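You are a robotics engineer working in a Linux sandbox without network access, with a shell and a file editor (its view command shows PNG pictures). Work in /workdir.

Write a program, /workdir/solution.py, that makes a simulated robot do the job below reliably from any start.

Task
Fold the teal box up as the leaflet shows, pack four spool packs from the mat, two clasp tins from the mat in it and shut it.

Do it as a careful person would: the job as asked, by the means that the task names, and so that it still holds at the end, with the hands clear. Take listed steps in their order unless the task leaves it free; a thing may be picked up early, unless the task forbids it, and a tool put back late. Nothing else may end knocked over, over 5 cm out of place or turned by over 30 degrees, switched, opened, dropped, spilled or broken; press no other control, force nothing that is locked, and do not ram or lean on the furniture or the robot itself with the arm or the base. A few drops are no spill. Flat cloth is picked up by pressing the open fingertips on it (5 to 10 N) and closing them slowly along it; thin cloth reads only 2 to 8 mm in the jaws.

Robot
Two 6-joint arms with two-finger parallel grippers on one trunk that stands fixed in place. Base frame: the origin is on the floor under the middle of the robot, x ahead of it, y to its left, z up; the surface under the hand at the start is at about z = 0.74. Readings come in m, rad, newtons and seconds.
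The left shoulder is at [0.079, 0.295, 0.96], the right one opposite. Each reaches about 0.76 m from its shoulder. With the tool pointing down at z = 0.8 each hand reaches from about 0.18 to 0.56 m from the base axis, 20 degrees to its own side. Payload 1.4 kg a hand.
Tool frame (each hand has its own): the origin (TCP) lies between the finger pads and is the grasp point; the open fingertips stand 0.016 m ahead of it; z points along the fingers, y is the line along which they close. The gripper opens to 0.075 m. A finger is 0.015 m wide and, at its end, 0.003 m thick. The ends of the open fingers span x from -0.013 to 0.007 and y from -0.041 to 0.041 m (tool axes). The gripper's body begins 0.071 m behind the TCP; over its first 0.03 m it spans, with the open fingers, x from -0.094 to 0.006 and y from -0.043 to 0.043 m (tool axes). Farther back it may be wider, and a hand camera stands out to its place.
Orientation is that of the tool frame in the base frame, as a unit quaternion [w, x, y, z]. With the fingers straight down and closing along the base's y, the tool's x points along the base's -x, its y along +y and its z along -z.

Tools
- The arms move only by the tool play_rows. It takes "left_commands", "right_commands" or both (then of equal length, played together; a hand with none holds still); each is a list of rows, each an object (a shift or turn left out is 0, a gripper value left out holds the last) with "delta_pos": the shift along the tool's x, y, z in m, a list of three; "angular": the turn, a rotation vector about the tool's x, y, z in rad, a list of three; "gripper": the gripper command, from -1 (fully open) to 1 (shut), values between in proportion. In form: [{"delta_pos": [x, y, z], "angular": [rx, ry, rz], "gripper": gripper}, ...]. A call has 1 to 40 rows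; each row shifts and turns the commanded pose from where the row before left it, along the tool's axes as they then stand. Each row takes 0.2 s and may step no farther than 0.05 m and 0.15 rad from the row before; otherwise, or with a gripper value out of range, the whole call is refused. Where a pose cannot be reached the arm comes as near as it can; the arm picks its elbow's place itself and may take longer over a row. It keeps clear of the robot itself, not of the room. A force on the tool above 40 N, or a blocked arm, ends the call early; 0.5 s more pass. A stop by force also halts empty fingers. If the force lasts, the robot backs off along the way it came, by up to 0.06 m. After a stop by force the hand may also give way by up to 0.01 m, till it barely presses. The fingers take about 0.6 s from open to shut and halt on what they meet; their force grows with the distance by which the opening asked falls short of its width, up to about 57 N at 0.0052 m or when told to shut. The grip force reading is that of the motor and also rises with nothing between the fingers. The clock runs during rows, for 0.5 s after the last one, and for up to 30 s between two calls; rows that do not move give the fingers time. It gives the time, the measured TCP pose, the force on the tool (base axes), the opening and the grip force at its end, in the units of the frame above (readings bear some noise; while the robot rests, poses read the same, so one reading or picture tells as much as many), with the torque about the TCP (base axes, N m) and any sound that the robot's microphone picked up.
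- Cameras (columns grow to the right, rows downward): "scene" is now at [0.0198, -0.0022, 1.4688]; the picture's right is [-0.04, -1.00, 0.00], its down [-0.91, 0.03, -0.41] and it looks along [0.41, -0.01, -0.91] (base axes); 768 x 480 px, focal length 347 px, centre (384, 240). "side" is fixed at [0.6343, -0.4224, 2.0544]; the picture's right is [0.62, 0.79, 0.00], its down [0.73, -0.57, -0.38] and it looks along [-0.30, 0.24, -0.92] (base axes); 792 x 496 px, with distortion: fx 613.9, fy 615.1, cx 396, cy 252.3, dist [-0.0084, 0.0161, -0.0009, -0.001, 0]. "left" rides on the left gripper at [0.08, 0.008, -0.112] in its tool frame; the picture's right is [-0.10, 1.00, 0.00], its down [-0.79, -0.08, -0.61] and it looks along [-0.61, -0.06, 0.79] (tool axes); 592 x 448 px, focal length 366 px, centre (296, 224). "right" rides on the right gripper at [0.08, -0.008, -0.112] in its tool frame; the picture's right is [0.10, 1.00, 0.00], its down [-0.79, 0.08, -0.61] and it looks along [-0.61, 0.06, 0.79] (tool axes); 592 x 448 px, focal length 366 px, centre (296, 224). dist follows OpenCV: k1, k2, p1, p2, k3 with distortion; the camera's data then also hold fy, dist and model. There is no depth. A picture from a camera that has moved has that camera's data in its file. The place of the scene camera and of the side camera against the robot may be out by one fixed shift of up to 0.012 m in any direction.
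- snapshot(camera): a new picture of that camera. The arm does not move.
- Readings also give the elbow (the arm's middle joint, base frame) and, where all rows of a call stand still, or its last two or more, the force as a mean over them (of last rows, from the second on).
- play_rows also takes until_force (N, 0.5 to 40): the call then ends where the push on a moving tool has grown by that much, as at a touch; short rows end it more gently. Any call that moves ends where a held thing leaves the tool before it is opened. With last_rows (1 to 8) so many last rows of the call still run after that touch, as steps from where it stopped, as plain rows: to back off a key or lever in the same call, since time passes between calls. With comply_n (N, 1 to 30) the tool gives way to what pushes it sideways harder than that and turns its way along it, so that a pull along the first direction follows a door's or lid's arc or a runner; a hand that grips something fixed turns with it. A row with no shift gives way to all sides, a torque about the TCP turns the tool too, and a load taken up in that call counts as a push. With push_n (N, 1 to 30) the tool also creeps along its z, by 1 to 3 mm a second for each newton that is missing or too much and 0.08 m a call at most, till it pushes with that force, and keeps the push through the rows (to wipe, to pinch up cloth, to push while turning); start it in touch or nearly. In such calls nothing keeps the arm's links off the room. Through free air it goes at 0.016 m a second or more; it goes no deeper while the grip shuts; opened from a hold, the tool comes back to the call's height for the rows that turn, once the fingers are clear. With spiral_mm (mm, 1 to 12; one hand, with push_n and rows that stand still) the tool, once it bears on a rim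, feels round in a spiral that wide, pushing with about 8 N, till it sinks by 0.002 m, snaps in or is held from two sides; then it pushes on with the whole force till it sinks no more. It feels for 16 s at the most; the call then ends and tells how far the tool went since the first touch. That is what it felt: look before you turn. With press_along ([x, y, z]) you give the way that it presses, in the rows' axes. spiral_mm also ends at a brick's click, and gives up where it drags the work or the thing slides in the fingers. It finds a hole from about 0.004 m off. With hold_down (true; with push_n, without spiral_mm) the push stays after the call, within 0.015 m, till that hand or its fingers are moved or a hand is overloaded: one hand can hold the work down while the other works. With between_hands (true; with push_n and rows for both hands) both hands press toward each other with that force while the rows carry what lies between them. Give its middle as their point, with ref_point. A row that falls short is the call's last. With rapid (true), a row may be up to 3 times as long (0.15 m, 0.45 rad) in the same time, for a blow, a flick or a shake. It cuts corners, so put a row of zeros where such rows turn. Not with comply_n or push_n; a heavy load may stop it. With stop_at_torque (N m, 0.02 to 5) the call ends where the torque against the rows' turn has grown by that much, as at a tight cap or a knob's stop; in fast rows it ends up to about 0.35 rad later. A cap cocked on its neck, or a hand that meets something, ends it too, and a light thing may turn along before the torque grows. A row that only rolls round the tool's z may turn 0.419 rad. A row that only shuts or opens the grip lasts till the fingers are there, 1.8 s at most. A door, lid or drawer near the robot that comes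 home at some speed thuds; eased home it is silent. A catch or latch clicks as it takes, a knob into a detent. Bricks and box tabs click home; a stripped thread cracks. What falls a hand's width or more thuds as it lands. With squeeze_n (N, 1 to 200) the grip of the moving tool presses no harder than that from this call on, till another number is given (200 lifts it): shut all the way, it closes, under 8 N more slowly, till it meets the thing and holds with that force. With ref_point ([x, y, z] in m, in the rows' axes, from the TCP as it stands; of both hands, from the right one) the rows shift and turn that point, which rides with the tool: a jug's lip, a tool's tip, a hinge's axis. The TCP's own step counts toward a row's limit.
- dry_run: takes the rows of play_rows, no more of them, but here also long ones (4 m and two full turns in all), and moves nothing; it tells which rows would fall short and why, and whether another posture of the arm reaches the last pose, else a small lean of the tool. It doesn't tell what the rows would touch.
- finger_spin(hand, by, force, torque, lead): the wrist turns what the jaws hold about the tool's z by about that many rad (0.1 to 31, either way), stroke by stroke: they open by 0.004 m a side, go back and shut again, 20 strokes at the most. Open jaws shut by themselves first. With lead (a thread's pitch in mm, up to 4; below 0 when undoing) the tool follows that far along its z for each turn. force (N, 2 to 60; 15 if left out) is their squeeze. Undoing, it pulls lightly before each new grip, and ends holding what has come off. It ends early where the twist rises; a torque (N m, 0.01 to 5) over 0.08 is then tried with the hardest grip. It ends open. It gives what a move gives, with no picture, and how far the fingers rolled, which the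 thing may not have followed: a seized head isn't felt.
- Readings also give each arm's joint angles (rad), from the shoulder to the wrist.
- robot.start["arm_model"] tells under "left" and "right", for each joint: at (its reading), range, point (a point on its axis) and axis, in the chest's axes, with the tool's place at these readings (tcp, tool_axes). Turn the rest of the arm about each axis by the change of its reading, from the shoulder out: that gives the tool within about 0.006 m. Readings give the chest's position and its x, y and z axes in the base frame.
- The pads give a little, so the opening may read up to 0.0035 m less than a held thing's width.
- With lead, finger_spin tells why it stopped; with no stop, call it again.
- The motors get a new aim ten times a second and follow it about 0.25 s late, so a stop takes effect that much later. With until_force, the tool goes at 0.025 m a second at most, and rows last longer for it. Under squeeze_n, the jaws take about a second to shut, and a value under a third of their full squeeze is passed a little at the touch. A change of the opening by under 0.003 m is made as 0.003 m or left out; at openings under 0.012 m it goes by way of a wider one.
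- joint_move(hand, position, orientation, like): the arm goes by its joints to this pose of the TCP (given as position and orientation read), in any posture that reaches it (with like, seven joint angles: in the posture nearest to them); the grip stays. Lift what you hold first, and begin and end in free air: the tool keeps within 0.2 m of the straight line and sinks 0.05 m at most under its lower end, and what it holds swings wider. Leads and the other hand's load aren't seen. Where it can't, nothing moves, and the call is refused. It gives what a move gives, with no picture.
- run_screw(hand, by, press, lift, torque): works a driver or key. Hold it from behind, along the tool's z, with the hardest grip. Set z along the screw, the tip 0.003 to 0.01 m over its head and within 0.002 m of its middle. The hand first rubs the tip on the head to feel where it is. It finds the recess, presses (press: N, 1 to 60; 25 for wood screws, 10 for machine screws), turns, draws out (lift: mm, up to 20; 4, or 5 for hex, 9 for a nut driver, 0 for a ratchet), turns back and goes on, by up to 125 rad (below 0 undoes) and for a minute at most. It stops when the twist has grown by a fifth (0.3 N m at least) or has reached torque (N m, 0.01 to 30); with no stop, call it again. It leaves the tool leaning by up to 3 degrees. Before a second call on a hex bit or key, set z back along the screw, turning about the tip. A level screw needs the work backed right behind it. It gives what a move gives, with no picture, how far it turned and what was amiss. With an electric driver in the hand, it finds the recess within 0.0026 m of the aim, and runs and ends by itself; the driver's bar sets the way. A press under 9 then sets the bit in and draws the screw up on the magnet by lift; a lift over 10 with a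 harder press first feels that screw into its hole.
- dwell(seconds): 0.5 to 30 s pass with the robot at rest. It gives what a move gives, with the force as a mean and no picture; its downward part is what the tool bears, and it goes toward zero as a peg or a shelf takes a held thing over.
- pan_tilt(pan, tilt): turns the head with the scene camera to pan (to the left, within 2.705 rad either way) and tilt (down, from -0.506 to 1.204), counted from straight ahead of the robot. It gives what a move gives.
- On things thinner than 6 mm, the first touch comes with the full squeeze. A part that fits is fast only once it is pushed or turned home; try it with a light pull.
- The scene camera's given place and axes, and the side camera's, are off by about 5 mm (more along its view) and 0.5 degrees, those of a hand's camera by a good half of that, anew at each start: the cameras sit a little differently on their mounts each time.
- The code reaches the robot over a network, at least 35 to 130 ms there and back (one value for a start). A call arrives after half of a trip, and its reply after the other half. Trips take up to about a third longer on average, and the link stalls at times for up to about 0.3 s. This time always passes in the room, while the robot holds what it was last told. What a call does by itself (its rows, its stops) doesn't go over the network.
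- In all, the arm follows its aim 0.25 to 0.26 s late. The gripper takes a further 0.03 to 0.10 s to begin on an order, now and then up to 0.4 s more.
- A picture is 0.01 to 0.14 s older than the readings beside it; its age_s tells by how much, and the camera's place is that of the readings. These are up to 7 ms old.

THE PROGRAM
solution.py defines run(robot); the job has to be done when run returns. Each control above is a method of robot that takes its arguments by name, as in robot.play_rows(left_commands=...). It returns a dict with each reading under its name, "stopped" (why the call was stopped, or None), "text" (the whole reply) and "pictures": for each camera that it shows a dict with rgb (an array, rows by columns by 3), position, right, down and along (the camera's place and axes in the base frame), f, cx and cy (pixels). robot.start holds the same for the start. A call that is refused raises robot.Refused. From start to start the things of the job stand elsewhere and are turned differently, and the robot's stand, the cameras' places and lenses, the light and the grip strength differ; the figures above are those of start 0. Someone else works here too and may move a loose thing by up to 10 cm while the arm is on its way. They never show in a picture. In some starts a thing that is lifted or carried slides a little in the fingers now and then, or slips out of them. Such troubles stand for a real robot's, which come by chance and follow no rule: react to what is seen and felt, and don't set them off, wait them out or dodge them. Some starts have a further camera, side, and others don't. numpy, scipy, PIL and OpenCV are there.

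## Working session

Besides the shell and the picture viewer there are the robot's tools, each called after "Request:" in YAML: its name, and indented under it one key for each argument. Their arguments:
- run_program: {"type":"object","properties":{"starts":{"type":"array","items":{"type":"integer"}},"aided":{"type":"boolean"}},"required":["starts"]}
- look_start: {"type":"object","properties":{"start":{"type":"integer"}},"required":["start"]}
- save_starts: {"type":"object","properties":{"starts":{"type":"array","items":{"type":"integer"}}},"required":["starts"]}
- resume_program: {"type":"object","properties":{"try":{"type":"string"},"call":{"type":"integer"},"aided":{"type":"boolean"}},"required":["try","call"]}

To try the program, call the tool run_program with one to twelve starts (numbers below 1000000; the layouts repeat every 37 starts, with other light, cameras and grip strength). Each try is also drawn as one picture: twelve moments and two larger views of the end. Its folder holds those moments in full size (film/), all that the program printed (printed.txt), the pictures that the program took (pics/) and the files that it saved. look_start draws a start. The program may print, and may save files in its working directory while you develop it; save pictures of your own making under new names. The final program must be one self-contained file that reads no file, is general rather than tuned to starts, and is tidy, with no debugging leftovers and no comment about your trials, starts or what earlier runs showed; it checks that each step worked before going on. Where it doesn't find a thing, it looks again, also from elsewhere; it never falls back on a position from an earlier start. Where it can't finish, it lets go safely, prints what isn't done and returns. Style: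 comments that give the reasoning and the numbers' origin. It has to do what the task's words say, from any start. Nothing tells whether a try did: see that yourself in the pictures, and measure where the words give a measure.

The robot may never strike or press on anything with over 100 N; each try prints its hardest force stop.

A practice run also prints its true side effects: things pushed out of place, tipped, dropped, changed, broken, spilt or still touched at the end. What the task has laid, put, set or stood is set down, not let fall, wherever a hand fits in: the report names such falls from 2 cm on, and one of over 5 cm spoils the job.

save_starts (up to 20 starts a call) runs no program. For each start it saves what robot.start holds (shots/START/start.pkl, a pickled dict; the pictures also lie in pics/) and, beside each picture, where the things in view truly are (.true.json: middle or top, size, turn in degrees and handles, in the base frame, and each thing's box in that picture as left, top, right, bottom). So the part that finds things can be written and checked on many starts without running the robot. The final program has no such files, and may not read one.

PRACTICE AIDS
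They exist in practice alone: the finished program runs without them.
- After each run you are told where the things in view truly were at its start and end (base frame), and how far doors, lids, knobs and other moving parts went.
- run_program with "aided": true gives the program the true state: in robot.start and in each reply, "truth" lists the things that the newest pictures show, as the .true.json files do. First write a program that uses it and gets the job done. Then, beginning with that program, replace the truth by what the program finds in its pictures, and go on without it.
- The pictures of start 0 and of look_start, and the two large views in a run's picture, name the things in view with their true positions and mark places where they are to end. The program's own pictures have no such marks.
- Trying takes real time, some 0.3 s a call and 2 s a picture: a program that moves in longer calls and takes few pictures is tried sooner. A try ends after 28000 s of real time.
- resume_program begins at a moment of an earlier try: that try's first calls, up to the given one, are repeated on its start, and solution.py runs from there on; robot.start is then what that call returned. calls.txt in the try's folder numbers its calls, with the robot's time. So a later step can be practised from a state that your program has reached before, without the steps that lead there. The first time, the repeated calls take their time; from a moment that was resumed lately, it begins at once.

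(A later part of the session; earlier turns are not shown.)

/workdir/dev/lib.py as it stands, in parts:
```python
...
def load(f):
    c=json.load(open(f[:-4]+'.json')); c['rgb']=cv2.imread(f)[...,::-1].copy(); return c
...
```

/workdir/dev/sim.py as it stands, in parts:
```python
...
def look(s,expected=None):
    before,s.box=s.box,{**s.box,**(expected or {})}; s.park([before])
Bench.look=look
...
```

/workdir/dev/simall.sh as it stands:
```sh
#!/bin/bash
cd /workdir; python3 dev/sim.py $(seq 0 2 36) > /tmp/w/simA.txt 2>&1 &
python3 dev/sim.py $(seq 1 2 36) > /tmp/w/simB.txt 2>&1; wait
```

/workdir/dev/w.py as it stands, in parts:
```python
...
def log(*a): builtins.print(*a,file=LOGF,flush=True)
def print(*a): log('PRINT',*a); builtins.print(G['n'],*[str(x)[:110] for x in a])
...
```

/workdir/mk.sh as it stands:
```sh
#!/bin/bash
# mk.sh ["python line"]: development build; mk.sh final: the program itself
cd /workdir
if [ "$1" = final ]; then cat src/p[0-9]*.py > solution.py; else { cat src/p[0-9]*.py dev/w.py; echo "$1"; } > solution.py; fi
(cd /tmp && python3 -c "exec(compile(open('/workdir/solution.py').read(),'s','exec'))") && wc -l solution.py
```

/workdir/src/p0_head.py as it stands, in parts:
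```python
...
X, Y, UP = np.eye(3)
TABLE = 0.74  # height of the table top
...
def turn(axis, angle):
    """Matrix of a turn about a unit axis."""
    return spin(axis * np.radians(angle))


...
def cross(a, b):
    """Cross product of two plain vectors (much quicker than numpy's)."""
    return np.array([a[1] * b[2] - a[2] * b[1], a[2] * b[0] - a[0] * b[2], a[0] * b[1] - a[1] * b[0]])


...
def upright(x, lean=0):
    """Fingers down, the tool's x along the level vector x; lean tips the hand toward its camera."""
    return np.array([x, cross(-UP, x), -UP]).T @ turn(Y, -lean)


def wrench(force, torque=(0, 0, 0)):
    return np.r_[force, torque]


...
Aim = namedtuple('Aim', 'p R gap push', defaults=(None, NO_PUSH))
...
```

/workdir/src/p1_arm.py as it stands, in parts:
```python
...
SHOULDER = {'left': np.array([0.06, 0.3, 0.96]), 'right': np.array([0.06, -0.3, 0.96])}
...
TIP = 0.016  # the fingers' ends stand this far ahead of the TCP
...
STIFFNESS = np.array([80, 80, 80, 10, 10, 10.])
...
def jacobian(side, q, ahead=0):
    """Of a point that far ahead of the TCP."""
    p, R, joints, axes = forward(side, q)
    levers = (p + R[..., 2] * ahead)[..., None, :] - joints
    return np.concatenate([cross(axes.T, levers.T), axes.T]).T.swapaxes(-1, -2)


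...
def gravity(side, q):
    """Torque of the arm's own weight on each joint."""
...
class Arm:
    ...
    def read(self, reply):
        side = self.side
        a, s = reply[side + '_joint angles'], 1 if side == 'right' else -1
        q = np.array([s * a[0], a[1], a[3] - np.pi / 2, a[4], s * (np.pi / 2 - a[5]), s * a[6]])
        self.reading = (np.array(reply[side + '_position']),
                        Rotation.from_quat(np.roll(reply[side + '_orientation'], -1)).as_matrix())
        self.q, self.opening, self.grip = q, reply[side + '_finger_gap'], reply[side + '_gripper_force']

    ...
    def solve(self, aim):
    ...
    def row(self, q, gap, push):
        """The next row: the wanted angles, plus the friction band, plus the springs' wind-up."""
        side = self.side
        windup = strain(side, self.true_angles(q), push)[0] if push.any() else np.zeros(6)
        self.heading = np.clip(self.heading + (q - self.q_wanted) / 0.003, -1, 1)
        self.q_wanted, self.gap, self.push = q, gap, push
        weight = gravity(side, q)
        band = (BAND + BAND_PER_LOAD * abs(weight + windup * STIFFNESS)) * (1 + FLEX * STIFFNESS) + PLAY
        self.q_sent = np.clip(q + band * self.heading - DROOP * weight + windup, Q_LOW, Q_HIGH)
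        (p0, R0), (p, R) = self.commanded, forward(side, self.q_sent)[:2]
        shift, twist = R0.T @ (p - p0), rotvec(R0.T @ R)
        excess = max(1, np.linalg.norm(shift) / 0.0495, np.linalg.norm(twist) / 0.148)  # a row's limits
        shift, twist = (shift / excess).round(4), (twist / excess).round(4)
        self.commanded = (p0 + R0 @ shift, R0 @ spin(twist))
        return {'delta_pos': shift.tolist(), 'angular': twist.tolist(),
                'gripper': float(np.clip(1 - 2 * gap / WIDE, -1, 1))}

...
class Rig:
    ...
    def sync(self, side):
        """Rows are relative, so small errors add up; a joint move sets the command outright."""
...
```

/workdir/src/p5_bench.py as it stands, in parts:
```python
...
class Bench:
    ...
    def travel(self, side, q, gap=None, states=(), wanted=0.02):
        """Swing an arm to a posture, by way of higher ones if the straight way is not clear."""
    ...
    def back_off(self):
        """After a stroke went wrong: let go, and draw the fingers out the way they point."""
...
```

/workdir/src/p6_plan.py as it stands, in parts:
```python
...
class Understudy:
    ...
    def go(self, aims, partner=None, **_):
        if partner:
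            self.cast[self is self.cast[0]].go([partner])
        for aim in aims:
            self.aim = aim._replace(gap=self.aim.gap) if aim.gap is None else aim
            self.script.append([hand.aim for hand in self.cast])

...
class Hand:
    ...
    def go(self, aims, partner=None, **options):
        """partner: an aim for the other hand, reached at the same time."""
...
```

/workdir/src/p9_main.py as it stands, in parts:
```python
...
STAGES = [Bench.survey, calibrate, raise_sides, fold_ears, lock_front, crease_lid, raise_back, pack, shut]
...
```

Request:
run_program:
  starts: [9,0,13,4]
  aided: true

```text
start 9: the program ran to its end; ended at 269 s after 106 calls; force stops 0; side effects: none; picture: runs/099_start9/film.png
truly, at the start (base frame, m): teal box middle [0.397, -0.143, 0.741], turned -173.0 degrees; spool pack middle [0.456, 0.171, 0.759], turned -85.0 degrees; teal box inside top [0.397, -0.145, 0.743], turned -173.0 degrees; spool pack middle [0.368, 0.173, 0.759], turned -96.0 degrees; spool pack middle [0.371, 0.267, 0.759], turned -87.0 degrees; spool pack middle [0.459, 0.265, 0.759], turned -93.0 degrees; clasp tin middle [0.544, 0.169, 0.756], turned -91.0 degrees; clasp tin middle [0.547, 0.263, 0.756], turned -91.0 degrees; teal box right front ear middle [0.262, -0.046, 0.741], turned to -0.0 degrees (shut 90.0, open 0.0); teal box wall top middle [0.38, -0.001, 0.741], turned to -0.0 degrees (shut 90.0, open 0.0); teal box front wall middle [0.384, -0.03, 0.741], turned to -0.0 degrees (shut 90.0, open 0.0); teal box inner wall middle [0.377, 0.028, 0.741], turned to -0.0 degrees (shut 90.0, open 0.0); teal box right side middle [0.275, -0.157, 0.741], turned to 0.0 degrees (shut 90.0, open 0.0); mat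 middle [0.457, 0.218, 0.742], turned -91.0 degrees; teal box right back ear middle [0.288, -0.269, 0.741], turned to 0.0 degrees (shut 90.0, open 0.0); teal box left front ear middle [0.506, -0.017, 0.741], turned to -0.0 degrees (shut 90.0, open 0.0)
truly, at the end (base frame, m): teal box middle [0.408, -0.366, 0.742], turned -164.0 degrees; spool pack middle [0.456, 0.171, 0.759], turned -85.0 degrees; teal box inside top [0.408, -0.368, 0.743], turned -164.0 degrees; spool pack middle [0.368, 0.173, 0.759], turned -96.0 degrees; spool pack middle [0.371, 0.267, 0.759], turned -87.0 degrees; spool pack middle [0.459, 0.265, 0.759], turned -93.0 degrees; clasp tin middle [0.544, 0.169, 0.756], turned -91.0 degrees; clasp tin middle [0.547, 0.263, 0.756], turned -91.0 degrees; teal box right back ear middle [0.336, -0.504, 0.766], turned to 0.9 degrees (shut 90.0, open 0.0); teal box right side middle [0.304, -0.396, 0.766], turned to 65.7 degrees (shut 90.0, open 0.0); teal box right lid wing middle [0.361, -0.613, 0.742], turned to 0.1 degrees (shut 90.0, open 0.0); teal box right front ear middle [0.274, -0.287, 0.766], turned to 0.2 degrees (shut 90.0, open 0.0); teal box back wall middle [0.439, -0.475, 0.742], turned to -0.0 degrees (shut 90.0, open 0.0); teal box lid middle [0.468, -0.579, 0.741], turned to 0.0 degrees (shut 90.0, open 0.0); mat middle [0.457, 0.218, 0.742], turned -91.0 degrees; teal box lid flap middle [0.497, -0.678, 0.742], turned to 0.0 degrees (shut 90.0, open 0.0)
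truly, parts that move: teal box right front ear turns from 90 (shut) to 0 (open) degrees: -0 at the start, -0 to 0.2 on the way, 0.2 at the end; teal box wall top turns from 90 (shut) to 0 (open) degrees: -0 at the start, -0 to -0 on the way, -0 at the end; teal box front wall turns from 90 (shut) to 0 (open) degrees: -0 at the start, -0 to 0.4 on the way, 0.2 at the end; teal box inner wall turns from 90 (shut) to 0 (open) degrees: -0 at the start, -0 to -0 on the way, -0 at the end; teal box right side turns from 90 (shut) to 0 (open) degrees: 0 at the start, 0 to 114.6 on the way, 65.7 at the end; teal box right back ear turns from 90 (shut) to 0 (open) degrees: 0 at the start, 0 to 1 on the way, 0.9 at the end; teal box left front ear turns from 90 (shut) to 0 (open) degrees: -0 at the start, -0 to -0 on the way, -0 at the end; teal box right lid wing turns from 90 (shut) to 0 (open) degrees: 0 at the start, 0 to 0.1 on the way, 0.1 at the end
state, tries[name]) for name in WALLS
                                         ~~~~~~~~~~~^^^^^^^^^^^^^^^^^^^^^^^^^^
  File "solution.py", line 1532, in outer_panel
    tops = [(0, full)] + [(0.5, 25)] * (17 <= angle < 58 and name.endswith('wall'))
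                         ~~~~~~~~~~~~^~~~~~~~~~~~~~~~~~~~~~~~~~~~~~~~~~~~~~~~~~~~~~
TypeError: can't multiply sequence by non-int of type 'numpy.bool'

d nW18 nW66 | [412 -373 17] nW=66 445s

start 0: the program ran to its end; ended at 212 s after 84 calls; force stops 0; side effects: none; picture: runs/099_start0/film.png
truly, at the start (base frame, m): teal box middle [0.339, -0.163, 0.741], turned 158.0 degrees; spool pack middle [0.359, 0.207, 0.759], turned -101.0 degrees; teal box inside top [0.338, -0.165, 0.743], turned 158.0 degrees; spool pack middle [0.272, 0.22, 0.759], turned -95.0 degrees; spool pack middle [0.257, 0.127, 0.759], turned -104.0 degrees; spool pack middle [0.344, 0.114, 0.759], turned -93.0 degrees; clasp tin middle [0.431, 0.1, 0.756], turned -99.0 degrees; clasp tin middle [0.446, 0.193, 0.756], turned -99.0 degrees; teal box front wall middle [0.382, -0.059, 0.741], turned to -0.0 degrees (shut 90.0, open 0.0); teal box right side middle [0.225, -0.116, 0.741], turned to 0.0 degrees (shut 90.0, open 0.0); teal box right front ear middle [0.268, -0.013, 0.741], turned to -0.0 degrees (shut 90.0, open 0.0); teal box wall top middle [0.393, -0.031, 0.741], turned to -0.0 degrees (shut 90.0, open 0.0); teal box inner wall middle [0.404, -0.004, 0.741], turned to -0.0 degrees (shut 90.0, open 0.0); mat middle [0.352, 0.16, 0.742], turned -99.0 degrees; teal box back wall middle [0.296, -0.268, 0.741], turned to -0.0 degrees (shut 90.0, open 0.0); teal box right back ear middle [0.182, -0.221, 0.741], turned to 0.0 degrees (shut 90.0, open 0.0)
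truly, at the end (base frame, m): teal box middle [0.34, -0.163, 0.742], turned 157.0 degrees; spool pack middle [0.359, 0.207, 0.759], turned -101.0 degrees; teal box inside top [0.34, -0.165, 0.743], turned 157.0 degrees; spool pack middle [0.272, 0.22, 0.759], turned -95.0 degrees; spool pack middle [0.257, 0.127, 0.759], turned -104.0 degrees; spool pack middle [0.344, 0.114, 0.759], turned -93.0 degrees; clasp tin middle [0.431, 0.1, 0.756], turned -99.0 degrees; clasp tin middle [0.446, 0.193, 0.756], turned -99.0 degrees; teal box lid flap middle [0.213, -0.462, 0.741], turned to -0.0 degrees (shut 90.0, open 0.0); teal box lid middle [0.254, -0.367, 0.741], turned to 0.0 degrees (shut 90.0, open 0.0); teal box left lid wing middle [0.356, -0.414, 0.742], turned to 0.1 degrees (shut 90.0, open 0.0); teal box right lid wing middle [0.149, -0.326, 0.741], turned to -0.0 degrees (shut 90.0, open 0.0); teal box back wall middle [0.296, -0.267, 0.742], turned to -0.0 degrees (shut 90.0, open 0.0); teal box left back ear middle [0.409, -0.315, 0.744], turned to 0.2 degrees (shut 90.0, open 0.0); teal box right back ear middle [0.183, -0.219, 0.742], turned to 0.1 degrees (shut 90.0, open 0.0); mat middle [0.352, 0.16, 0.742], turned -99.0 degrees
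truly, parts that move: teal box front wall turns from 90 (shut) to 0 (open) degrees: -0 at the start, -0 to 0.1 on the way, 0.1 at the end; teal box right side turns from 90 (shut) to 0 (open) degrees: 0 at the start, 0 to 0 on the way, 0 at the end; teal box right front ear turns from 90 (shut) to 0 (open) degrees: -0 at the start, -0 to -0 on the way, -0 at the end; teal box wall top turns from 90 (shut) to 0 (open) degrees: -0 at the start, -0 to -0 on the way, -0 at the end; teal box inner wall turns from 90 (shut) to 0 (open) degrees: -0 at the start, -0 to -0 on the way, -0 at the end; teal box back wall turns from 90 (shut) to 0 (open) degrees: -0 at the start, -0 to 0.1 on the way, -0 at the end; teal box right back ear turns from 90 (shut) to 0 (open) degrees: 0 at the start, 0 to 0.1 on the way, 0.1 at the end; teal box lid flap turns from 90 (shut) to 0 (open) degrees: 0 at the start, 0 to 0 on the way, -0 at the end
state, tries[name]) for name in WALLS
                                         ~~~~~~~~~~~^^^^^^^^^^^^^^^^^^^^^^^^^^
  File "solution.py", line 1532, in outer_panel
    tops = [(0, full)] + [(0.5, 25)] * (17 <= angle < 58 and name.endswith('wall'))
                         ~~~~~~~~~~~~^~~~~~~~~~~~~~~~~~~~~~~~~~~~~~~~~~~~~~~~~~~~~~
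TypeError: can't multiply sequence by non-int of type 'numpy.bool'

fW5 | [331 -159 -23] fW=5 340s

start 13: the program ran to its end; ended at 247 s after 97 calls; force stops 0; side effects: none; picture: runs/099_start13/film.png
truly, at the start (base frame, m): teal box middle [0.489, -0.252, 0.741], turned 159.0 degrees; spool pack middle [0.607, 0.055, 0.759], turned 82.0 degrees; teal box inside top [0.489, -0.254, 0.743], turned 159.0 degrees; spool pack middle [0.54, 0.165, 0.759], turned 84.0 degrees; spool pack middle [0.626, 0.147, 0.759], turned 73.0 degrees; spool pack middle [0.52, 0.072, 0.759], turned 76.0 degrees; clasp tin middle [0.434, 0.09, 0.756], turned 78.0 degrees; clasp tin middle [0.453, 0.182, 0.756], turned 78.0 degrees; mat middle [0.53, 0.118, 0.742], turned 78.0 degrees; teal box right front ear middle [0.415, -0.103, 0.741], turned to -0.0 degrees (shut 90.0, open 0.0); teal box right side middle [0.375, -0.208, 0.741], turned to 0.0 degrees (shut 90.0, open 0.0); teal box right back ear middle [0.334, -0.313, 0.741], turned to 0.0 degrees (shut 90.0, open 0.0); teal box front wall middle [0.53, -0.146, 0.741], turned to -0.0 degrees (shut 90.0, open 0.0); teal box inner wall middle [0.552, -0.091, 0.741], turned to -0.0 degrees (shut 90.0, open 0.0); teal box wall top middle [0.541, -0.119, 0.741], turned to -0.0 degrees (shut 90.0, open 0.0); teal box back wall middle [0.448, -0.358, 0.741], turned to -0.0 degrees (shut 90.0, open 0.0)
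truly, at the end (base frame, m): teal box middle [0.485, -0.255, 0.741], turned 158.0 degrees; spool pack middle [0.607, 0.055, 0.759], turned 82.0 degrees; teal box inside top [0.485, -0.256, 0.743], turned 158.0 degrees; spool pack middle [0.54, 0.165, 0.759], turned 84.0 degrees; spool pack middle [0.626, 0.147, 0.759], turned 73.0 degrees; spool pack middle [0.52, 0.072, 0.759], turned 76.0 degrees; clasp tin middle [0.434, 0.09, 0.756], turned 78.0 degrees; clasp tin middle [0.453, 0.182, 0.756], turned 78.0 degrees; teal box right lid wing middle [0.296, -0.42, 0.742], turned to 0.0 degrees (shut 90.0, open 0.0); teal box lid flap middle [0.362, -0.555, 0.741], turned to 0.0 degrees (shut 90.0, open 0.0); teal box lid middle [0.401, -0.459, 0.741], turned to -0.0 degrees (shut 90.0, open 0.0); teal box right back ear middle [0.343, -0.318, 0.766], turned to 0.1 degrees (shut 90.0, open 0.0); teal box back wall middle [0.442, -0.359, 0.741], turned to 0.0 degrees (shut 90.0, open 0.0); teal box left lid wing middle [0.504, -0.505, 0.742], turned to 0.0 degrees (shut 90.0, open 0.0); teal box right side middle [0.386, -0.214, 0.766], turned to 65.1 degrees (shut 90.0, open 0.0); teal box left back ear middle [0.556, -0.406, 0.742], turned to 0.2 degrees (shut 90.0, open 0.0)
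truly, parts that move: teal box right front ear turns from 90 (shut) to 0 (open) degrees: -0 at the start, -0 to -0 on the way, 0 at the end; teal box right side turns from 90 (shut) to 0 (open) degrees: 0 at the start, 0 to 113.9 on the way, 65.1 at the end; teal box right back ear turns from 90 (shut) to 0 (open) degrees: 0 at the start, 0 to 0.1 on the way, 0.1 at the end; teal box front wall turns from 90 (shut) to 0 (open) degrees: -0 at the start, -0 to 0.1 on the way, 0 at the end; teal box inner wall turns from 90 (shut) to 0 (open) degrees: -0 at the start, -0 to -0 on the way, -0 at the end; teal box wall top turns from 90 (shut) to 0 (open) degrees: -0 at the start, -0 to -0 on the way, -0 at the end; teal box back wall turns from 90 (shut) to 0 (open) degrees: -0 at the start, -0 to 0.1 on the way, 0 at the end; teal box right lid wing turns from 90 (shut) to 0 (open) degrees: 0 at the start, 0 to 0 on the way, 0 at the end
state, tries[name]) for name in WALLS
                                         ~~~~~~~~~~~^^^^^^^^^^^^^^^^^^^^^^^^^^
  File "solution.py", line 1532, in outer_panel
    tops = [(0, full)] + [(0.5, 25)] * (17 <= angle < 58 and name.endswith('wall'))
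                         ~~~~~~~~~~~~^~~~~~~~~~~~~~~~~~~~~~~~~~~~~~~~~~~~~~~~~~~~~~
TypeError: can't multiply sequence by non-int of type 'numpy.bool'

nW20 nW64 | [474 -243 -22] nW=64 nfe=2 nbe=2 393s

start 4: the program ran to its end; ended at 229 s after 99 calls; force stops 1, the hardest at 40 N; side effects: none; picture: runs/099_start4/film.png
truly, at the start (base frame, m): teal box middle [0.399, -0.215, 0.741], turned -170.0 degrees; spool pack middle [0.41, 0.11, 0.759], turned -88.0 degrees; teal box inside top [0.399, -0.216, 0.743], turned -170.0 degrees; spool pack middle [0.328, 0.21, 0.759], turned -90.0 degrees; spool pack middle [0.416, 0.204, 0.759], turned -96.0 degrees; spool pack middle [0.322, 0.116, 0.759], turned -99.0 degrees; clasp tin middle [0.497, 0.105, 0.756], turned -94.0 degrees; clasp tin middle [0.503, 0.198, 0.756], turned -94.0 degrees; teal box right front ear middle [0.257, -0.126, 0.741], turned to -0.0 degrees (shut 90.0, open 0.0); teal box inner wall middle [0.368, -0.045, 0.741], turned to -0.0 degrees (shut 90.0, open 0.0); teal box wall top middle [0.373, -0.074, 0.741], turned to -0.0 degrees (shut 90.0, open 0.0); teal box front wall middle [0.378, -0.103, 0.741], turned to -0.0 degrees (shut 90.0, open 0.0); teal box right side middle [0.277, -0.237, 0.741], turned to 0.0 degrees (shut 90.0, open 0.0); teal box left front ear middle [0.5, -0.082, 0.741], turned to -0.0 degrees (shut 90.0, open 0.0); mat middle [0.413, 0.157, 0.742], turned -94.0 degrees; teal box left side middle [0.52, -0.193, 0.741], turned to 0.0 degrees (shut 90.0, open 0.0)
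truly, at the end (base frame, m): teal box middle [0.395, -0.217, 0.741], turned -169.0 degrees; spool pack middle [0.41, 0.11, 0.759], turned -88.0 degrees; teal box inside top [0.395, -0.218, 0.743], turned -169.0 degrees; spool pack middle [0.328, 0.21, 0.759], turned -90.0 degrees; spool pack middle [0.416, 0.204, 0.759], turned -96.0 degrees; spool pack middle [0.322, 0.116, 0.759], turned -99.0 degrees; clasp tin middle [0.497, 0.105, 0.756], turned -94.0 degrees; clasp tin middle [0.503, 0.198, 0.756], turned -94.0 degrees; teal box right lid wing middle [0.326, -0.458, 0.742], turned to 0.0 degrees (shut 90.0, open 0.0); teal box right back ear middle [0.296, -0.35, 0.75], turned to 0.4 degrees (shut 90.0, open 0.0); teal box lid middle [0.436, -0.434, 0.742], turned to -0.0 degrees (shut 90.0, open 0.0); teal box lid flap middle [0.455, -0.536, 0.741], turned to 0.0 degrees (shut 90.0, open 0.0); teal box back wall middle [0.416, -0.328, 0.742], turned to 0.0 degrees (shut 90.0, open 0.0); teal box right side middle [0.275, -0.239, 0.75], turned to 19.0 degrees (shut 90.0, open 0.0); teal box left lid wing middle [0.547, -0.416, 0.742], turned to 0.0 degrees (shut 90.0, open 0.0); mat middle [0.413, 0.157, 0.742], turned -94.0 degrees
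truly, parts that move: teal box right front ear turns from 90 (shut) to 0 (open) degrees: -0 at the start, -0 to -0 on the way, 0 at the end; teal box inner wall turns from 90 (shut) to 0 (open) degrees: -0 at the start, -0 to -0 on the way, -0 at the end; teal box wall top turns from 90 (shut) to 0 (open) degrees: -0 at the start, -0 to -0 on the way, -0 at the end; teal box front wall turns from 90 (shut) to 0 (open) degrees: -0 at the start, -0 to -0 on the way, 0 at the end; teal box right side turns from 90 (shut) to 0 (open) degrees: 0 at the start, 0 to 44 on the way, 19 at the end; teal box left front ear turns from 90 (shut) to 0 (open) degrees: -0 at the start, -0 to 0.1 on the way, 0.1 at the end; teal box left side turns from 90 (shut) to 0 (open) degrees: 0 at the start, 0 to 0.1 on the way, 0.1 at the end; teal box right lid wing turns from 90 (shut) to 0 (open) degrees: 0 at the start, 0 to 0 on the way, 0 at the end
91 far wall: stopped in row 2 (right hand): the force on the tool passed its limit at 40 N (the readings are from
state, tries[name]) for name in WALLS
                                         ~~~~~~~~~~~^^^^^^^^^^^^^^^^^^^^^^^^^^
  File "solution.py", line 1532, in outer_panel
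    tops = [(0, full)] + [(0.5, 25)] * (17 <= angle < 58 and name.endswith('wall'))
                         ~~~~~~~~~~~~^~~~~~~~~~~~~~~~~~~~~~~~~~~~~~~~~~~~~~~~~~~~~~
TypeError: can't multiply sequence by non-int of type 'numpy.bool'

nW18 fW-0 | [393 -203 11] nW=18 366s
```

```bash
cd /workdir; python3 - <<'EOF'
p=open('src/p7_fold.py').read()
p=p.replace("""    tops = [(0, full)] + [(0.5, 25)] * (17 <= angle < 58 and name.endswith('wall'))
""","""    tops = [(0, full), (0.5, 25)] if 17 <= angle < 58 and name.endswith('wall') else [(0, full)]
""")
open('src/p7_fold.py','w').write(p)
p=open('dev/sim.py').read()
p=p.replace("before,s.box=s.box,{**s.box,**(expected or {})};","before,s.box=s.box,{k:np.float64(v) for k,v in {**s.box,**(expected or {})}.items()};")
open('dev/sim.py','w').write(p)
EOF
cat > dev/lg.sh <<'EOF'
#!/bin/bash
# lg.sh run [from-regex] [to-regex]: log without travel lines
sed -n "/${2:-STAGE raise_sides}/,/${3:-STEPS}/p" /workdir/runs/$1/log.txt | grep -v -E "^[0-9]+ [0-9]+s travel" | sed -E 's/^([0-9]+) [0-9]+s ([a-z_]+):[0-9]+<[a-zA-Z_<>]+:[0-9]+/\1 \2/; s/\| items.*//' | cut -c1-${W:-140}
EOF
chmod +x dev/lg.sh; for s in 0 4 9; do dev/lg.sh 099_start$s | grep -v -E "^ |Trace|Type|let_go|^$"; done; tail -n 8 /tmp/w/simA.txt /tmp/w/simB.txt | cut -c1-110
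```

```text
STAGE raise_sides
STEP far wall m=1.70 s=1.04 r+1,-12 fW=16
77 land R(119 4 9) e(-2 4 -0) g67.4/0 F(1 1 3) [339 -163 -22] 
78 land lag73/8 R(121 5 2) e(-3 5 4) g67.5/1 F(-3 -1 24) [339 -163 -22] 
79 lift R(120 6 2) e(-1 6 5) g56.8/10 F(9 5 15) [340 -164 -23] 
80 lift R(112 7 23) e(0 7 2) g45.8/0 F(6 3 7) [338 -163 -23] fW=6
84 LOOK [331 -159 -23] fW=5 | err [1 0 0]  
STEPS fW5
STAGE raise_sides
STEP near wall m=0.63 s=0.60 r+1,0 nW=16
78 land R(-119 1 11) e(3 1 2) g67.1/0 F(-0 -2 6) [399 -215 10] 
79 land R(-126 2 -4) e(-2 2 -1) g67.1/0 F(1 -1 24) [398 -215 10] 
80 lift R(-125 0 -1) e(1 0 1) g53.5/10 F(-0 1 16) [395 -215 10] 
81 lift lag61/21 R(-120 0 19) e(-2 0 0) g48.4/11 F(-10 -1 15) [397 -215 10] nW=44
85 LOOK [395 -202 10] nW=18 | err [0 -0 0]  
STEP far wall m=2.82 s=0.60 r+1,-12 fW=16
89 land R(123 2 11) e(1 2 1) g67.1/0 F(2 1 3) [397 -215 10] nW=19
90 land lag92/17 R(120 2 -6) e(0 2 -4) g66.9/0 F(3 0 25) [397 -215 10] nW=19
91    ! stopped in row 2 (right hand): the force on the tool passed its limit at 40 N (the readings are from after the stop); the commanded 
91 lift R(121 3 -1) e(0 0 0) g63.8/0 F(-0 -0 4) [397 -215 10] nW=19
PRINT far wall: stopped in row 2 (right hand): the force on the tool passed its limit at 40 N (the readings are from after the stop); the co
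92 back_off R(123 2 0) e(2 -0 1) g75.0/0 F(-3 -2 2) [395 -217 11] nW=19
93 back_off R(120 10 39) e(-2 -1 -9) g74.8/0 F(-1 -2 -4) [395 -217 11] nW=19
94 back_off R(121 12 101) e(-2 -1 -7) g74.8/0 F(1 -0 -5) [395 -217 11] nW=19
99 LOOK [393 -203 11] nW=18 | err [-0 0 -1]  
STEPS nW18 fW-0
STAGE raise_sides
STEP drag m=5.74 s=1.13 r+1,0 [418 -415 7] 
78 pin R(-39 -58 11) e(1 2 0) g0.0/41 F(-0 -0 4) [397 -143 7] 
79 pin R(-40 -59 6) e(-0 1 7) g0.0/40 F(1 -1 22) [397 -143 7] 
80 drag R(-47 -320 5) e(8 6 6) g0.0/40 F(-4 12 18) [405 -364 18] 
81 unpin R(-51 -320 81) e(4 5 2) g0.0/41 F(-0 1 -4) [405 -364 18] 
84 LOOK [410 -371 19]  | err [3 -1 1]  
STEP near wall m=1.47 s=1.00 r+1,15 nW=16
88 land R(-121 1 10) e(1 1 0) g67.1/0 F(0 -1 4) [405 -364 18] 
89 land R(-124 6 2) e(-1 6 5) g66.9/0 F(1 2 35) [405 -364 18] 
90 lift R(-127 4 3) e(-3 4 6) g58.1/9 F(-1 2 28) [402 -365 18] 
91 lift R(-120 1 24) e(-1 1 3) g48.4/12 F(-10 1 15) [403 -365 18] nW=44
95 LOOK [408 -372 19] nW=18 | err [2 -0 1]  
STEP near wall m=1.77 s=0.62 r+1,0 nW=89 nfe=-8 nbe=-8
99 erect R(-124 1 10) e(0 1 0) g67.1/0 F(-0 -1 3) [403 -365 18] nW=19
100 erect R(-124 3 3) e(-0 3 2) g66.9/0 F(-1 -2 10) [403 -365 18] nW=19
101 erect R(-99 -1 39) e(-2 -1 5) g2.2/53 F(-8 3 8) [404 -368 18] nW=88
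102 overbend R(-83 -0 36) e(-1 -0 2) g2.2/53 F(-5 2 7) [404 -367 18] nW=115
103 overbend R(-95 -2 82) e(1 -2 2) g39.6/0 F(1 1 -4) [408 -366 16] nW=66
106 LOOK [412 -373 17] nW=66 | err [2 -1 0]  
STEPS d nW18 nW66
==> /tmp/w/simA.txt <==
22 ok edge 0.339 steps,slides,relays [24, 12, 2] worst (0.92, 'far front ear') bad 0 rows 5899 cpu 55
24 ok edge 0.191 steps,slides,relays [24, 5, 1] worst (0.75, 'near wing') bad 0 rows 5231 cpu 26
26 ok edge 0.330 steps,slides,relays [24, 14, 3] worst (0.15, 'inner wall') bad 0 rows 5993 cpu 44
28 ok edge 0.226 steps,slides,relays [24, 8, 1] worst (0.7, 'far front ear') bad 0 rows 5387 cpu 31
30 ok edge 0.278 steps,slides,relays [24, 11, 0] worst (1.24, 'far front ear') bad 0 rows 5325 cpu 35
32 ok edge 0.192 steps,slides,relays [24, 9, 0] worst (0.71, 'near wall') bad 0 rows 5290 cpu 26
34 ok edge 0.334 steps,slides,relays [24, 12, 1] worst (1.07, 'far front ear') bad 0 rows 5585 cpu 50
36 ok edge 0.199 steps,slides,relays [24, 5, 1] worst (0.64, 'near wall') bad 0 rows 5147 cpu 21

==> /tmp/w/simB.txt <==
21 ok edge 0.237 steps,slides,relays [24, 7, 0] worst (0.91, 'near front ear') bad 0 rows 5030 cpu 30
23 ok edge 0.285 steps,slides,relays [24, 9, 0] worst (0.88, 'far back ear') bad 0 rows 5326 cpu 33
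25 ok edge 0.219 steps,slides,relays [24, 8, 2] worst (0.87, 'near wall') bad 0 rows 5453 cpu 36
27 ok edge 0.316 steps,slides,relays [24, 10, 2] worst (0.73, 'near front ear') bad 0 rows 5630 cpu 39
29 FAIL the ears are not folded in edge 0.382 steps,slides,relays [9, 3, 0] worst (1.21, 'far wall') bad 0 row
31 ok edge 0.185 steps,slides,relays [24, 8, 1] worst (0.72, 'far front ear') bad 0 rows 5322 cpu 27
33 ok edge 0.232 steps,slides,relays [24, 8, 1] worst (0.8, 'near wall') bad 0 rows 5187 cpu 31
35 ok edge 0.188 steps,slides,relays [24, 8, 0] worst (0.83, 'near front ear') bad 0 rows 5211 cpu 29
```

```bash
cd /workdir; ls -t dev | head -40 | tr '\n' ' '; grep -n -i "band\|DEAD" dev/l2.py dev/l3.py 2>/dev/null | cut -c1-260 | head -12; ls runs/095*; grep -l "2.25\|PER_LOAD" dev/*.py
```

```text
lg.sh sim.py w.py c13.py simall.sh c12.py c11.py c10.py furniture.pkl c9.py lib.py c7.py c8.py c6.py c5.py c4.py c3.py c2.py c1.py mock2.py d1.py v1.py f14.py l2.py t21.py t22.py e47.py e46.py f12.py e44.py f11.py f13.py e45.py e43.py f10.py t20.py e41.py e42.py e40.py f9.py dev/l2.py:48:        g=gtorque(s.h,q); band=FRIC+FRIC[0]/0.007*0.0022*np.abs(g+push*KP)
dev/l2.py:49:        s.qcmd=np.clip(q+(band*(1+FLEX*KP)+LASH)*s.dir-FRIC[0]/0.007*0.0005*g+s.bias+push,QLO,QHI); p,R=fk(s.h,s.qcmd); p0,R0=s.cmd
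runs/095_start20:
calls.txt
film
film.png
log.pkl
pics
printed.txt
solution.py

runs/095_start26:
calls.txt
film
film.png
log.pkl
pics
printed.txt
solution.py

runs/095_start3:
calls.txt
film
film.png
log.pkl
pics
printed.txt
solution.py

runs/095_start9:
calls.txt
film
film.png
log.pkl
pics
printed.txt
solution.py
dev/f10.py
```

```bash
cd /workdir; tail -32 runs/095_start9/solution.py | cut -c1-250; grep -n "def gtorque" -A7 dev/l2.py dev/k*.py dev/m*.py dev/l1.py 2>/dev/null | cut -c1-220 | head -12; cat dev/t22.py | cut -c1-250 | head -30
```

```text
        if type(b.r.r).__name__=='Mock': c1=c
        elif w>0.05: x=min((Rz(D(yaw+a))@[1,0,0] for a in(90,270)),key=lambda y:-y@x)
        c=c1; pick(b,h,c,x,lean,w,up)
        if b.arm[h].gap_now>0.03 or type(b.r.r).__name__=='Mock': return
def run(robot):
    global FRIC,LASH
    FRIC=FRIC*0; LASH=LASH*0; b=Bot(robot); mock=type(robot).__name__=='Mock'; rg=np.random.default_rng(int(abs(robot.start['left_position'][0])*1e4)); log=[]
    def ok(h,q):
        p,R=fk(h,q); s=1 if h=='left' else -1; cam=p+R@[0.08,0,-0.112]
        return (q>QLO+0.1).all() and (q<QHI-0.1).all() and q[2]>-0.8 and 0.88<p[2]<1.0 and cam[2]>0.89 and 0.25<p[0]<0.5 and p[1]*s>0.2 and R[2,2]<-0.6 and abs(q[0])<1.0
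    def move(T,n,tag):
        Q={h:[(b.arm[h].qdes+(T[h]-b.arm[h].qdes)*min(1,i/n),0.075) for i in range(1,n+2)] for h in T}; q0={h:b.arm[h].q.copy() for h in T}; c0={h:b.arm[h].qdes.copy() for h in T}
        b.play(Q)
        for h in T: A=b.arm[h]; log.append((tag,h,c0[h],q0[h],A.qcmd.copy(),A.q.copy(),A.F.copy(),n))
    def pick(h,sc):
        A=b.arm[h]
        for k in range(20000):
            q=A.qdes+rg.normal(size=6)*sc
            if ok(h,q) and (k>5000 or sc<0.1 or all(fk(h,A.qdes+(q-A.qdes)*t)[0][2]>0.87 for t in(0.3,0.5,0.7))): return q
        return A.qdes
    def probe(tag):
        T={h:A.qdes.copy() for h,A in b.arm.items()}
        for s in(1,-1):
            move({h:q+s*0.07*np.array([1,-1,1,1,1,1]) for h,q in T.items()},3,'x'); move(T,3,tag)
    b.jgo(left=np.array([0.2,0.2,0.2,1.1,0,0]),right=np.array([-0.2,0.2,0.2,1.1,0,0]))
    for k in range(54):
        sc=(0.5,0.06,0.06)[k%3]; T={h:pick(h,sc) for h in b.arm}; n=max(2,int(max(np.abs(T[h]-b.arm[h].qdes).max() for h in T)/0.045)+1); move(T,n,'m')
        if k%6==5 and k<24: sync(b,'left'); sync(b,'right')
        if k==53: probe('before'); sync(b,'left'); sync(b,'right'); probe('after')
    pickle.dump(log,open('log.pkl','wb'))
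    import os,glob
    for f in glob.glob('state*.pkl'): os.remove(f)
dev/l2.py:7:def gtorque(h,q):
dev/l2.py-8-    p,R,P,A=fk(h,q,True)
dev/l2.py-9-    com=np.array([(P[1]+P[2])/2,(P[2]+P[3])/2,(P[3]+P[4])/2,P[4],P[4]+R[:,2]*0.07]); m=np.array([1.2,0.9,0.45,0.4,0.7])*9.8
dev/l2.py-10-    out=np.zeros(6)
dev/l2.py-11-    for j in range(6):
dev/l2.py-12-        k=max(0,j-1); d=(m[k:,None]*(com[k:]-P[j])).sum(0); out[j]=A[j,1]*d[0]-A[j,0]*d[1]
dev/l2.py-13-    return out
dev/l2.py-14-class Arm:
--
dev/l1.py:7:def gtorque(h,q):
dev/l1.py-8-    p,R,P,A=fk(h,q,True)
dev/l1.py-9-    com=np.array([(P[1]+P[2])/2,(P[2]+P[3])/2,(P[3]+P[4])/2,P[4],P[4]+R[:,2]*0.07]); m=np.array([1.2,0.9,0.45,0.4,0.7])*9.8
import sys; sys.path.insert(0,'dev')
exec(open('dev/k0.py').read()); exec(open('dev/l2.py').read())
np.set_printoptions(precision=0,suppress=True,linewidth=200)
log=pickle.load(open(f'runs/095_start20/log.pkl','rb'))
for h in('right',):
    L=[l for l in log if l[1]==h]
    for i,(tag,_,c0,q0,c,q,F,n) in enumerate(L):
        g=gtorque(h,q); band=np.array([7,7+2.3*abs(g[1]),6+2.3*abs(g[2]),19+2.3*abs(g[3]),17,14.5]); d=np.sign(q-q0)*(abs(q-q0)>0.004)
        r=np.where(d!=0,(c-q)*1000-d*band,np.nan)
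        print(i,tag,n,(c-c0)*1000,r)
```

```bash
cd /workdir; cat > dev/x1.py <<'EOF'
def experiment(b):
    global BAND,BAND_PER_LOAD,strain
    arm=b.arms['right']; rig=b.rig; D=[]; keep=BAND,BAND_PER_LOAD
    for P in (np.array([0.45,-0.47,TABLE]),):
        out=(P-SHOULDER['right'])*(1,1,0); out/=np.linalg.norm(out); ax=cross(out,UP)
        def aim(t,N,z=-0.006): return Aim(P+UP*z,turn(ax,t)@upright(ax),0,wrench(-UP*N))
        b.travel('right',arm.solve(aim(10,0,0.06)),0); rig.sync('right'); BAND,BAND_PER_LOAD=BAND*0,0
        for N,z in((0,0.04),(7,-0.008),(14,-0.008)):
            rig.go({'right':[aim(10,0,z),aim(10,N,z)]} if N<8 else {'right':[aim(10,N,z)]},speed=0.004)
            for t in(24,10,-4,10,24,10,-4,10):
                rig.go({'right':[aim(t,N,z)]},turning=0.04); D.append((N,t,arm.q_sent.copy(),arm.q.copy()))
        pickle.dump(D,open('exp.pkl','wb'))
        BAND,BAND_PER_LOAD=keep; old=strain
        def strain(side,q,push):
            w,s=old(side,q,push); return w*max(s,1),s
        for t in(0,30):
            try:
                rig.go({'right':[aim(t,0,0.01),aim(t,0),aim(t,10)]},speed=0.004)
                for N in np.arange(11,30,1.): rig.go({'right':[aim(t,N)]}); log('N',N)
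            except Setback as e: log('STOP',e)
            b.back_off()
STAGES[1:]=[experiment]
EOF
./mk.sh "$(cat dev/x1.py)"
```

```text
2326 solution.py
```

Request:
run_program:
  starts: [0]

```text
start 0: the program ran to its end; ended at 130 s after 71 calls; force stops 0; side effects: none; picture: runs/100_start0/film.png
truly, at the start (base frame, m): teal box middle [0.339, -0.163, 0.741], turned 158.0 degrees; spool pack middle [0.359, 0.207, 0.759], turned -101.0 degrees; teal box inside top [0.338, -0.165, 0.743], turned 158.0 degrees; spool pack middle [0.272, 0.22, 0.759], turned -95.0 degrees; spool pack middle [0.257, 0.127, 0.759], turned -104.0 degrees; spool pack middle [0.344, 0.114, 0.759], turned -93.0 degrees; clasp tin middle [0.431, 0.1, 0.756], turned -99.0 degrees; clasp tin middle [0.446, 0.193, 0.756], turned -99.0 degrees; teal box front wall middle [0.382, -0.059, 0.741], turned to -0.0 degrees (shut 90.0, open 0.0); teal box right side middle [0.225, -0.116, 0.741], turned to 0.0 degrees (shut 90.0, open 0.0); teal box right front ear middle [0.268, -0.013, 0.741], turned to -0.0 degrees (shut 90.0, open 0.0); teal box wall top middle [0.393, -0.031, 0.741], turned to -0.0 degrees (shut 90.0, open 0.0); teal box inner wall middle [0.404, -0.004, 0.741], turned to -0.0 degrees (shut 90.0, open 0.0); mat middle [0.352, 0.16, 0.742], turned -99.0 degrees; teal box back wall middle [0.296, -0.268, 0.741], turned to -0.0 degrees (shut 90.0, open 0.0); teal box right back ear middle [0.182, -0.221, 0.741], turned to 0.0 degrees (shut 90.0, open 0.0)
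truly, at the end (base frame, m): teal box middle [0.339, -0.163, 0.741], turned 158.0 degrees; spool pack middle [0.359, 0.207, 0.759], turned -101.0 degrees; teal box inside top [0.338, -0.165, 0.743], turned 158.0 degrees; spool pack middle [0.272, 0.22, 0.759], turned -95.0 degrees; spool pack middle [0.257, 0.127, 0.759], turned -104.0 degrees; spool pack middle [0.344, 0.114, 0.759], turned -93.0 degrees; clasp tin middle [0.431, 0.1, 0.756], turned -99.0 degrees; clasp tin middle [0.446, 0.193, 0.756], turned -99.0 degrees; teal box left lid wing middle [0.357, -0.414, 0.741], turned to 0.0 degrees (shut 90.0, open 0.0); teal box left back ear middle [0.41, -0.314, 0.741], turned to 0.0 degrees (shut 90.0, open 0.0); teal box lid middle [0.254, -0.368, 0.741], turned to -0.0 degrees (shut 90.0, open 0.0); teal box lid flap middle [0.215, -0.464, 0.741], turned to 0.0 degrees (shut 90.0, open 0.0); teal box back wall middle [0.296, -0.268, 0.741], turned to -0.0 degrees (shut 90.0, open 0.0); teal box left side middle [0.453, -0.21, 0.741], turned to 0.0 degrees (shut 90.0, open 0.0); teal box right lid wing middle [0.149, -0.328, 0.741], turned to 0.0 degrees (shut 90.0, open 0.0); teal box right back ear middle [0.182, -0.221, 0.741], turned to 0.0 degrees (shut 90.0, open 0.0)
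truly, parts that move: teal box front wall turns from 90 (shut) to 0 (open) degrees: -0 at the start, -0 to -0 on the way, -0 at the end; teal box right side turns from 90 (shut) to 0 (open) degrees: 0 at the start, 0 to 0 on the way, 0 at the end; teal box right front ear turns from 90 (shut) to 0 (open) degrees: -0 at the start, -0 to -0 on the way, -0 at the end; teal box wall top turns from 90 (shut) to 0 (open) degrees: -0 at the start, -0 to -0 on the way, -0 at the end; teal box inner wall turns from 90 (shut) to 0 (open) degrees: -0 at the start, -0 to -0 on the way, -0 at the end; teal box back wall turns from 90 (shut) to 0 (open) degrees: -0 at the start, -0 to -0 on the way, -0 at the end; teal box right back ear turns from 90 (shut) to 0 (open) degrees: 0 at the start, 0 to 0 on the way, 0 at the end; teal box lid flap turns from 90 (shut) to 0 (open) degrees: 0 at the start, 0 to 0 on the way, 0 at the end
71 DONE
| [330 -159 -23]  116s
```

```bash
cd /workdir; dev/lg.sh 100_start0 "STAGE exp" | grep -v "^N" | tail -42 | cut -c1-150 | awk 'NR%2==0 || /STOP|!/'; cat > dev/c14.py <<'EOF'
exec(open('/workdir/dev/lib.py').read())
D=pickle.load(open('runs/100_start0/exp.pkl','rb'))
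for k in range(3):
    L=D[8*k:8*k+8]; N=L[0][0]
    down=np.mean([(L[i][2]-L[i][3])*STIFFNESS for i in(1,5)],axis=0); up=np.mean([(L[i][2]-L[i][3])*STIFFNESS for i in(3,7)],axis=0)
    q=L[3][3]; J=jacobian('right',q,TIP); g=gravity('right',q); mean=(up+down)/2; dq=L[4][3]-L[2][3]
    n=np.linalg.svd(J[:3,1:4].T)[0][:,2]; sg=np.sign(dq[1:4])
    def pred(load): return n@(sg*((BAND+BAND_PER_LOAD*abs(load))*STIFFNESS)[1:4])
    print('N',N,'q',q,'\n  half hyst',(up-down)/2,'mean',mean,'g',g,'dq',dq,'\n  n',n,'obs %.3f'%(n@((up-down)/2)[1:4]),'net %.3f gravity %.3f sum %.3f none %.3f'%(pred(g-mean),pred(g),pred(g+mean),pred(0*g)))
EOF
python3 dev/c14.py
```

```text
37 experiment lag65/15 R(228 -241 -9) e(-3 0 -3) g0.0/43 F(-2 1 21) 
39 experiment lag73/17 R(228 -241 -9) e(-3 -0 -3) g0.0/44 F(-2 1 22) 
41 experiment lag81/19 R(228 -241 -9) e(-3 -0 -3) g0.0/44 F(-5 1 24) 
43 experiment lag86/20 R(226 -241 -10) e(-5 -0 -4) g0.0/44 F(-3 1 26) 
45 experiment lag90/22 R(223 -242 -13) e(-8 -1 -7) g0.0/44 F(-3 1 29) 
47 experiment lag97/23 R(223 -242 -13) e(-8 -1 -7) g0.0/44 F(-1 1 31) 
49 experiment lag105/25 R(223 -242 -13) e(-8 -1 -7) g0.0/44 F(-4 1 34) 
50    ! stopped in row 2 (right hand): the arm was blocked (hand on something outside); the commanded pose is now the measured one None
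50 experiment R(229 -242 -9) e(0 0 0) g0.0/44 F(2 -0 3) 
STOP stopped in row 2 (right hand): the arm was blocked (hand on something outside); the commanded pose is now the measured one
51 back_off R(242 -242 -8) e(13 -0 1) g29.4/0 F(1 0 1) 
53 back_off R(225 -245 95) e(-4 -3 -6) g29.4/0 F(1 1 -4) 
55 experiment lag73/23 R(220 -238 -15) e(-11 3 -9) g0.0/43 F(-2 -1 16) 
57 experiment lag86/28 R(220 -239 -15) e(-11 2 -9) g0.0/44 F(-3 0 18) 
59 experiment lag99/32 R(219 -239 -16) e(-12 2 -10) g0.0/44 F(-3 0 22) 
61 experiment lag110/36 R(217 -239 -18) e(-14 2 -12) g0.0/44 F(-3 -0 23) 
63 experiment lag122/40 R(216 -236 -20) e(-15 5 -14) g0.0/44 F(-2 -0 25) 
65 experiment lag135/44 R(216 -237 -20) e(-15 3 -14) g0.0/44 F(-2 -1 26) 
67 experiment lag148/49 R(216 -238 -20) e(-15 3 -14) g0.0/43 F(-3 0 28) 
68    ! stopped in row 2 (right hand): the arm was blocked (hand on something outside); the commanded pose is now the measured one None
68 experiment R(219 -239 -17) e(0 0 0) g0.0/44 F(2 0 -0) 
STOP stopped in row 2 (right hand): the arm was blocked (hand on something outside); the commanded pose is now the measured one
69 back_off R(234 -240 -6) e(15 -1 11) g30.2/0 F(1 -0 1) 
71 back_off R(189 -241 83) e(-6 -3 -4) g30.6/0 F(-1 -1 -5) 
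STEPS
N 0 q [-0.302  0.644  0.19   0.583 -0.017 -1.457] 
  half hyst [ 0.42  -2.52   1.46  -0.247 -0.045  0.005] mean [-0.003 -0.315 -0.396  0.016  0.013 -0.037] g [0.    9.055 4.317 0.22  0.008 0.   ] dq [ 0.017 -0.274  0.672 -0.816 -0.021  0.   ] 
  n [ 0.308 -0.611  0.729] obs -1.849 net -1.616 gravity -1.556 sum -1.497 none -0.597
N 7 q [-0.302  0.733  0.23   0.461 -0.007 -1.457] 
  half hyst [ 0.34  -0.64   1.64  -0.295 -0.095  0.   ] mean [-0.003  2.417  0.753  0.073  0.332  0.017] g [ 0.     9.197  3.917  0.21   0.003 -0.   ] dq [ 0.019 -0.26   0.651 -0.851 -0.03   0.002] 
  n [ 0.272 -0.6    0.753] obs -1.379 net -1.237 gravity -1.433 sum -1.630 none -0.576
N 14 q [-0.302  0.733  0.23   0.468 -0.005 -1.456] 
  half hyst [ 0.44  -0.52   1.52  -0.26  -0.123  0.   ] mean [-0.103  5.197  2.534  0.3    0.697  0.066] g [ 0.     9.187  3.907  0.201  0.002 -0.   ] dq [ 0.021 -0.264  0.66  -0.855 -0.032  0.005] 
  n [ 0.275 -0.6    0.751] obs -1.251 net -0.917 gravity -1.437 sum -1.961 none -0.577
```

```bash
cd /workdir; sed -i 's/abs(weight + windup \* STIFFNESS)/abs(weight - windup * STIFFNESS)/' src/p1_arm.py; cat > dev/x1.py <<'EOF'
def experiment(b):
    global strain
    arm=b.arms['right']; rig=b.rig; D=[]; old=strain
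    def strain(side,q,push):
        w,s=old(side,q,push); return w*max(s,1),s
    for P,t,u,H in (((0.52,-0.5),0,0,0),((0.52,-0.5),20,0,0),((0.52,-0.5),40,0,0),((0.52,-0.5),20,0,0.3),((0.42,-0.52),-15,0,0),((0.42,-0.52),10,35,0),((0.42,-0.52),45,0,0.3),((0.27,-0.55),0,40,0),((0.27,-0.55),-35,0,0),((0.3,-0.58),45,0,0.3)):
        P=np.r_[P,TABLE]; out=(P-SHOULDER['right'])*(1,1,0); out/=np.linalg.norm(out); ax=cross(out,UP)
        def aim(N,z=-0.004): return Aim(P+UP*z,turn(out,u)@turn(ax,t)@upright(ax),0,wrench(-UP*N-out*H*N))
        try:
            b.travel('right',arm.solve(aim(0,0.06)),0); rig.sync('right'); rig.go({'right':[aim(0,0.012)]}); rig.go({'right':[aim(0),aim(12)]},speed=0.004); L=[]
            for N in np.arange(13.5,40,1.5):
                L.append((N-1.5,arm.q_sent.copy(),arm.q.copy(),G['last']['right_wrist_force'],arm.commanded,arm.reading)); rig.go({'right':[aim(N)]})
        except Setback as e: log('STOP',e); D.append((P,t,u,H,str(e),L)); L=[]
        b.back_off()
    pickle.dump(D,open('exp.pkl','wb'))
STAGES[1:]=[experiment]
EOF
./mk.sh "$(cat dev/x1.py)"
```

```text
2320 solution.py
```

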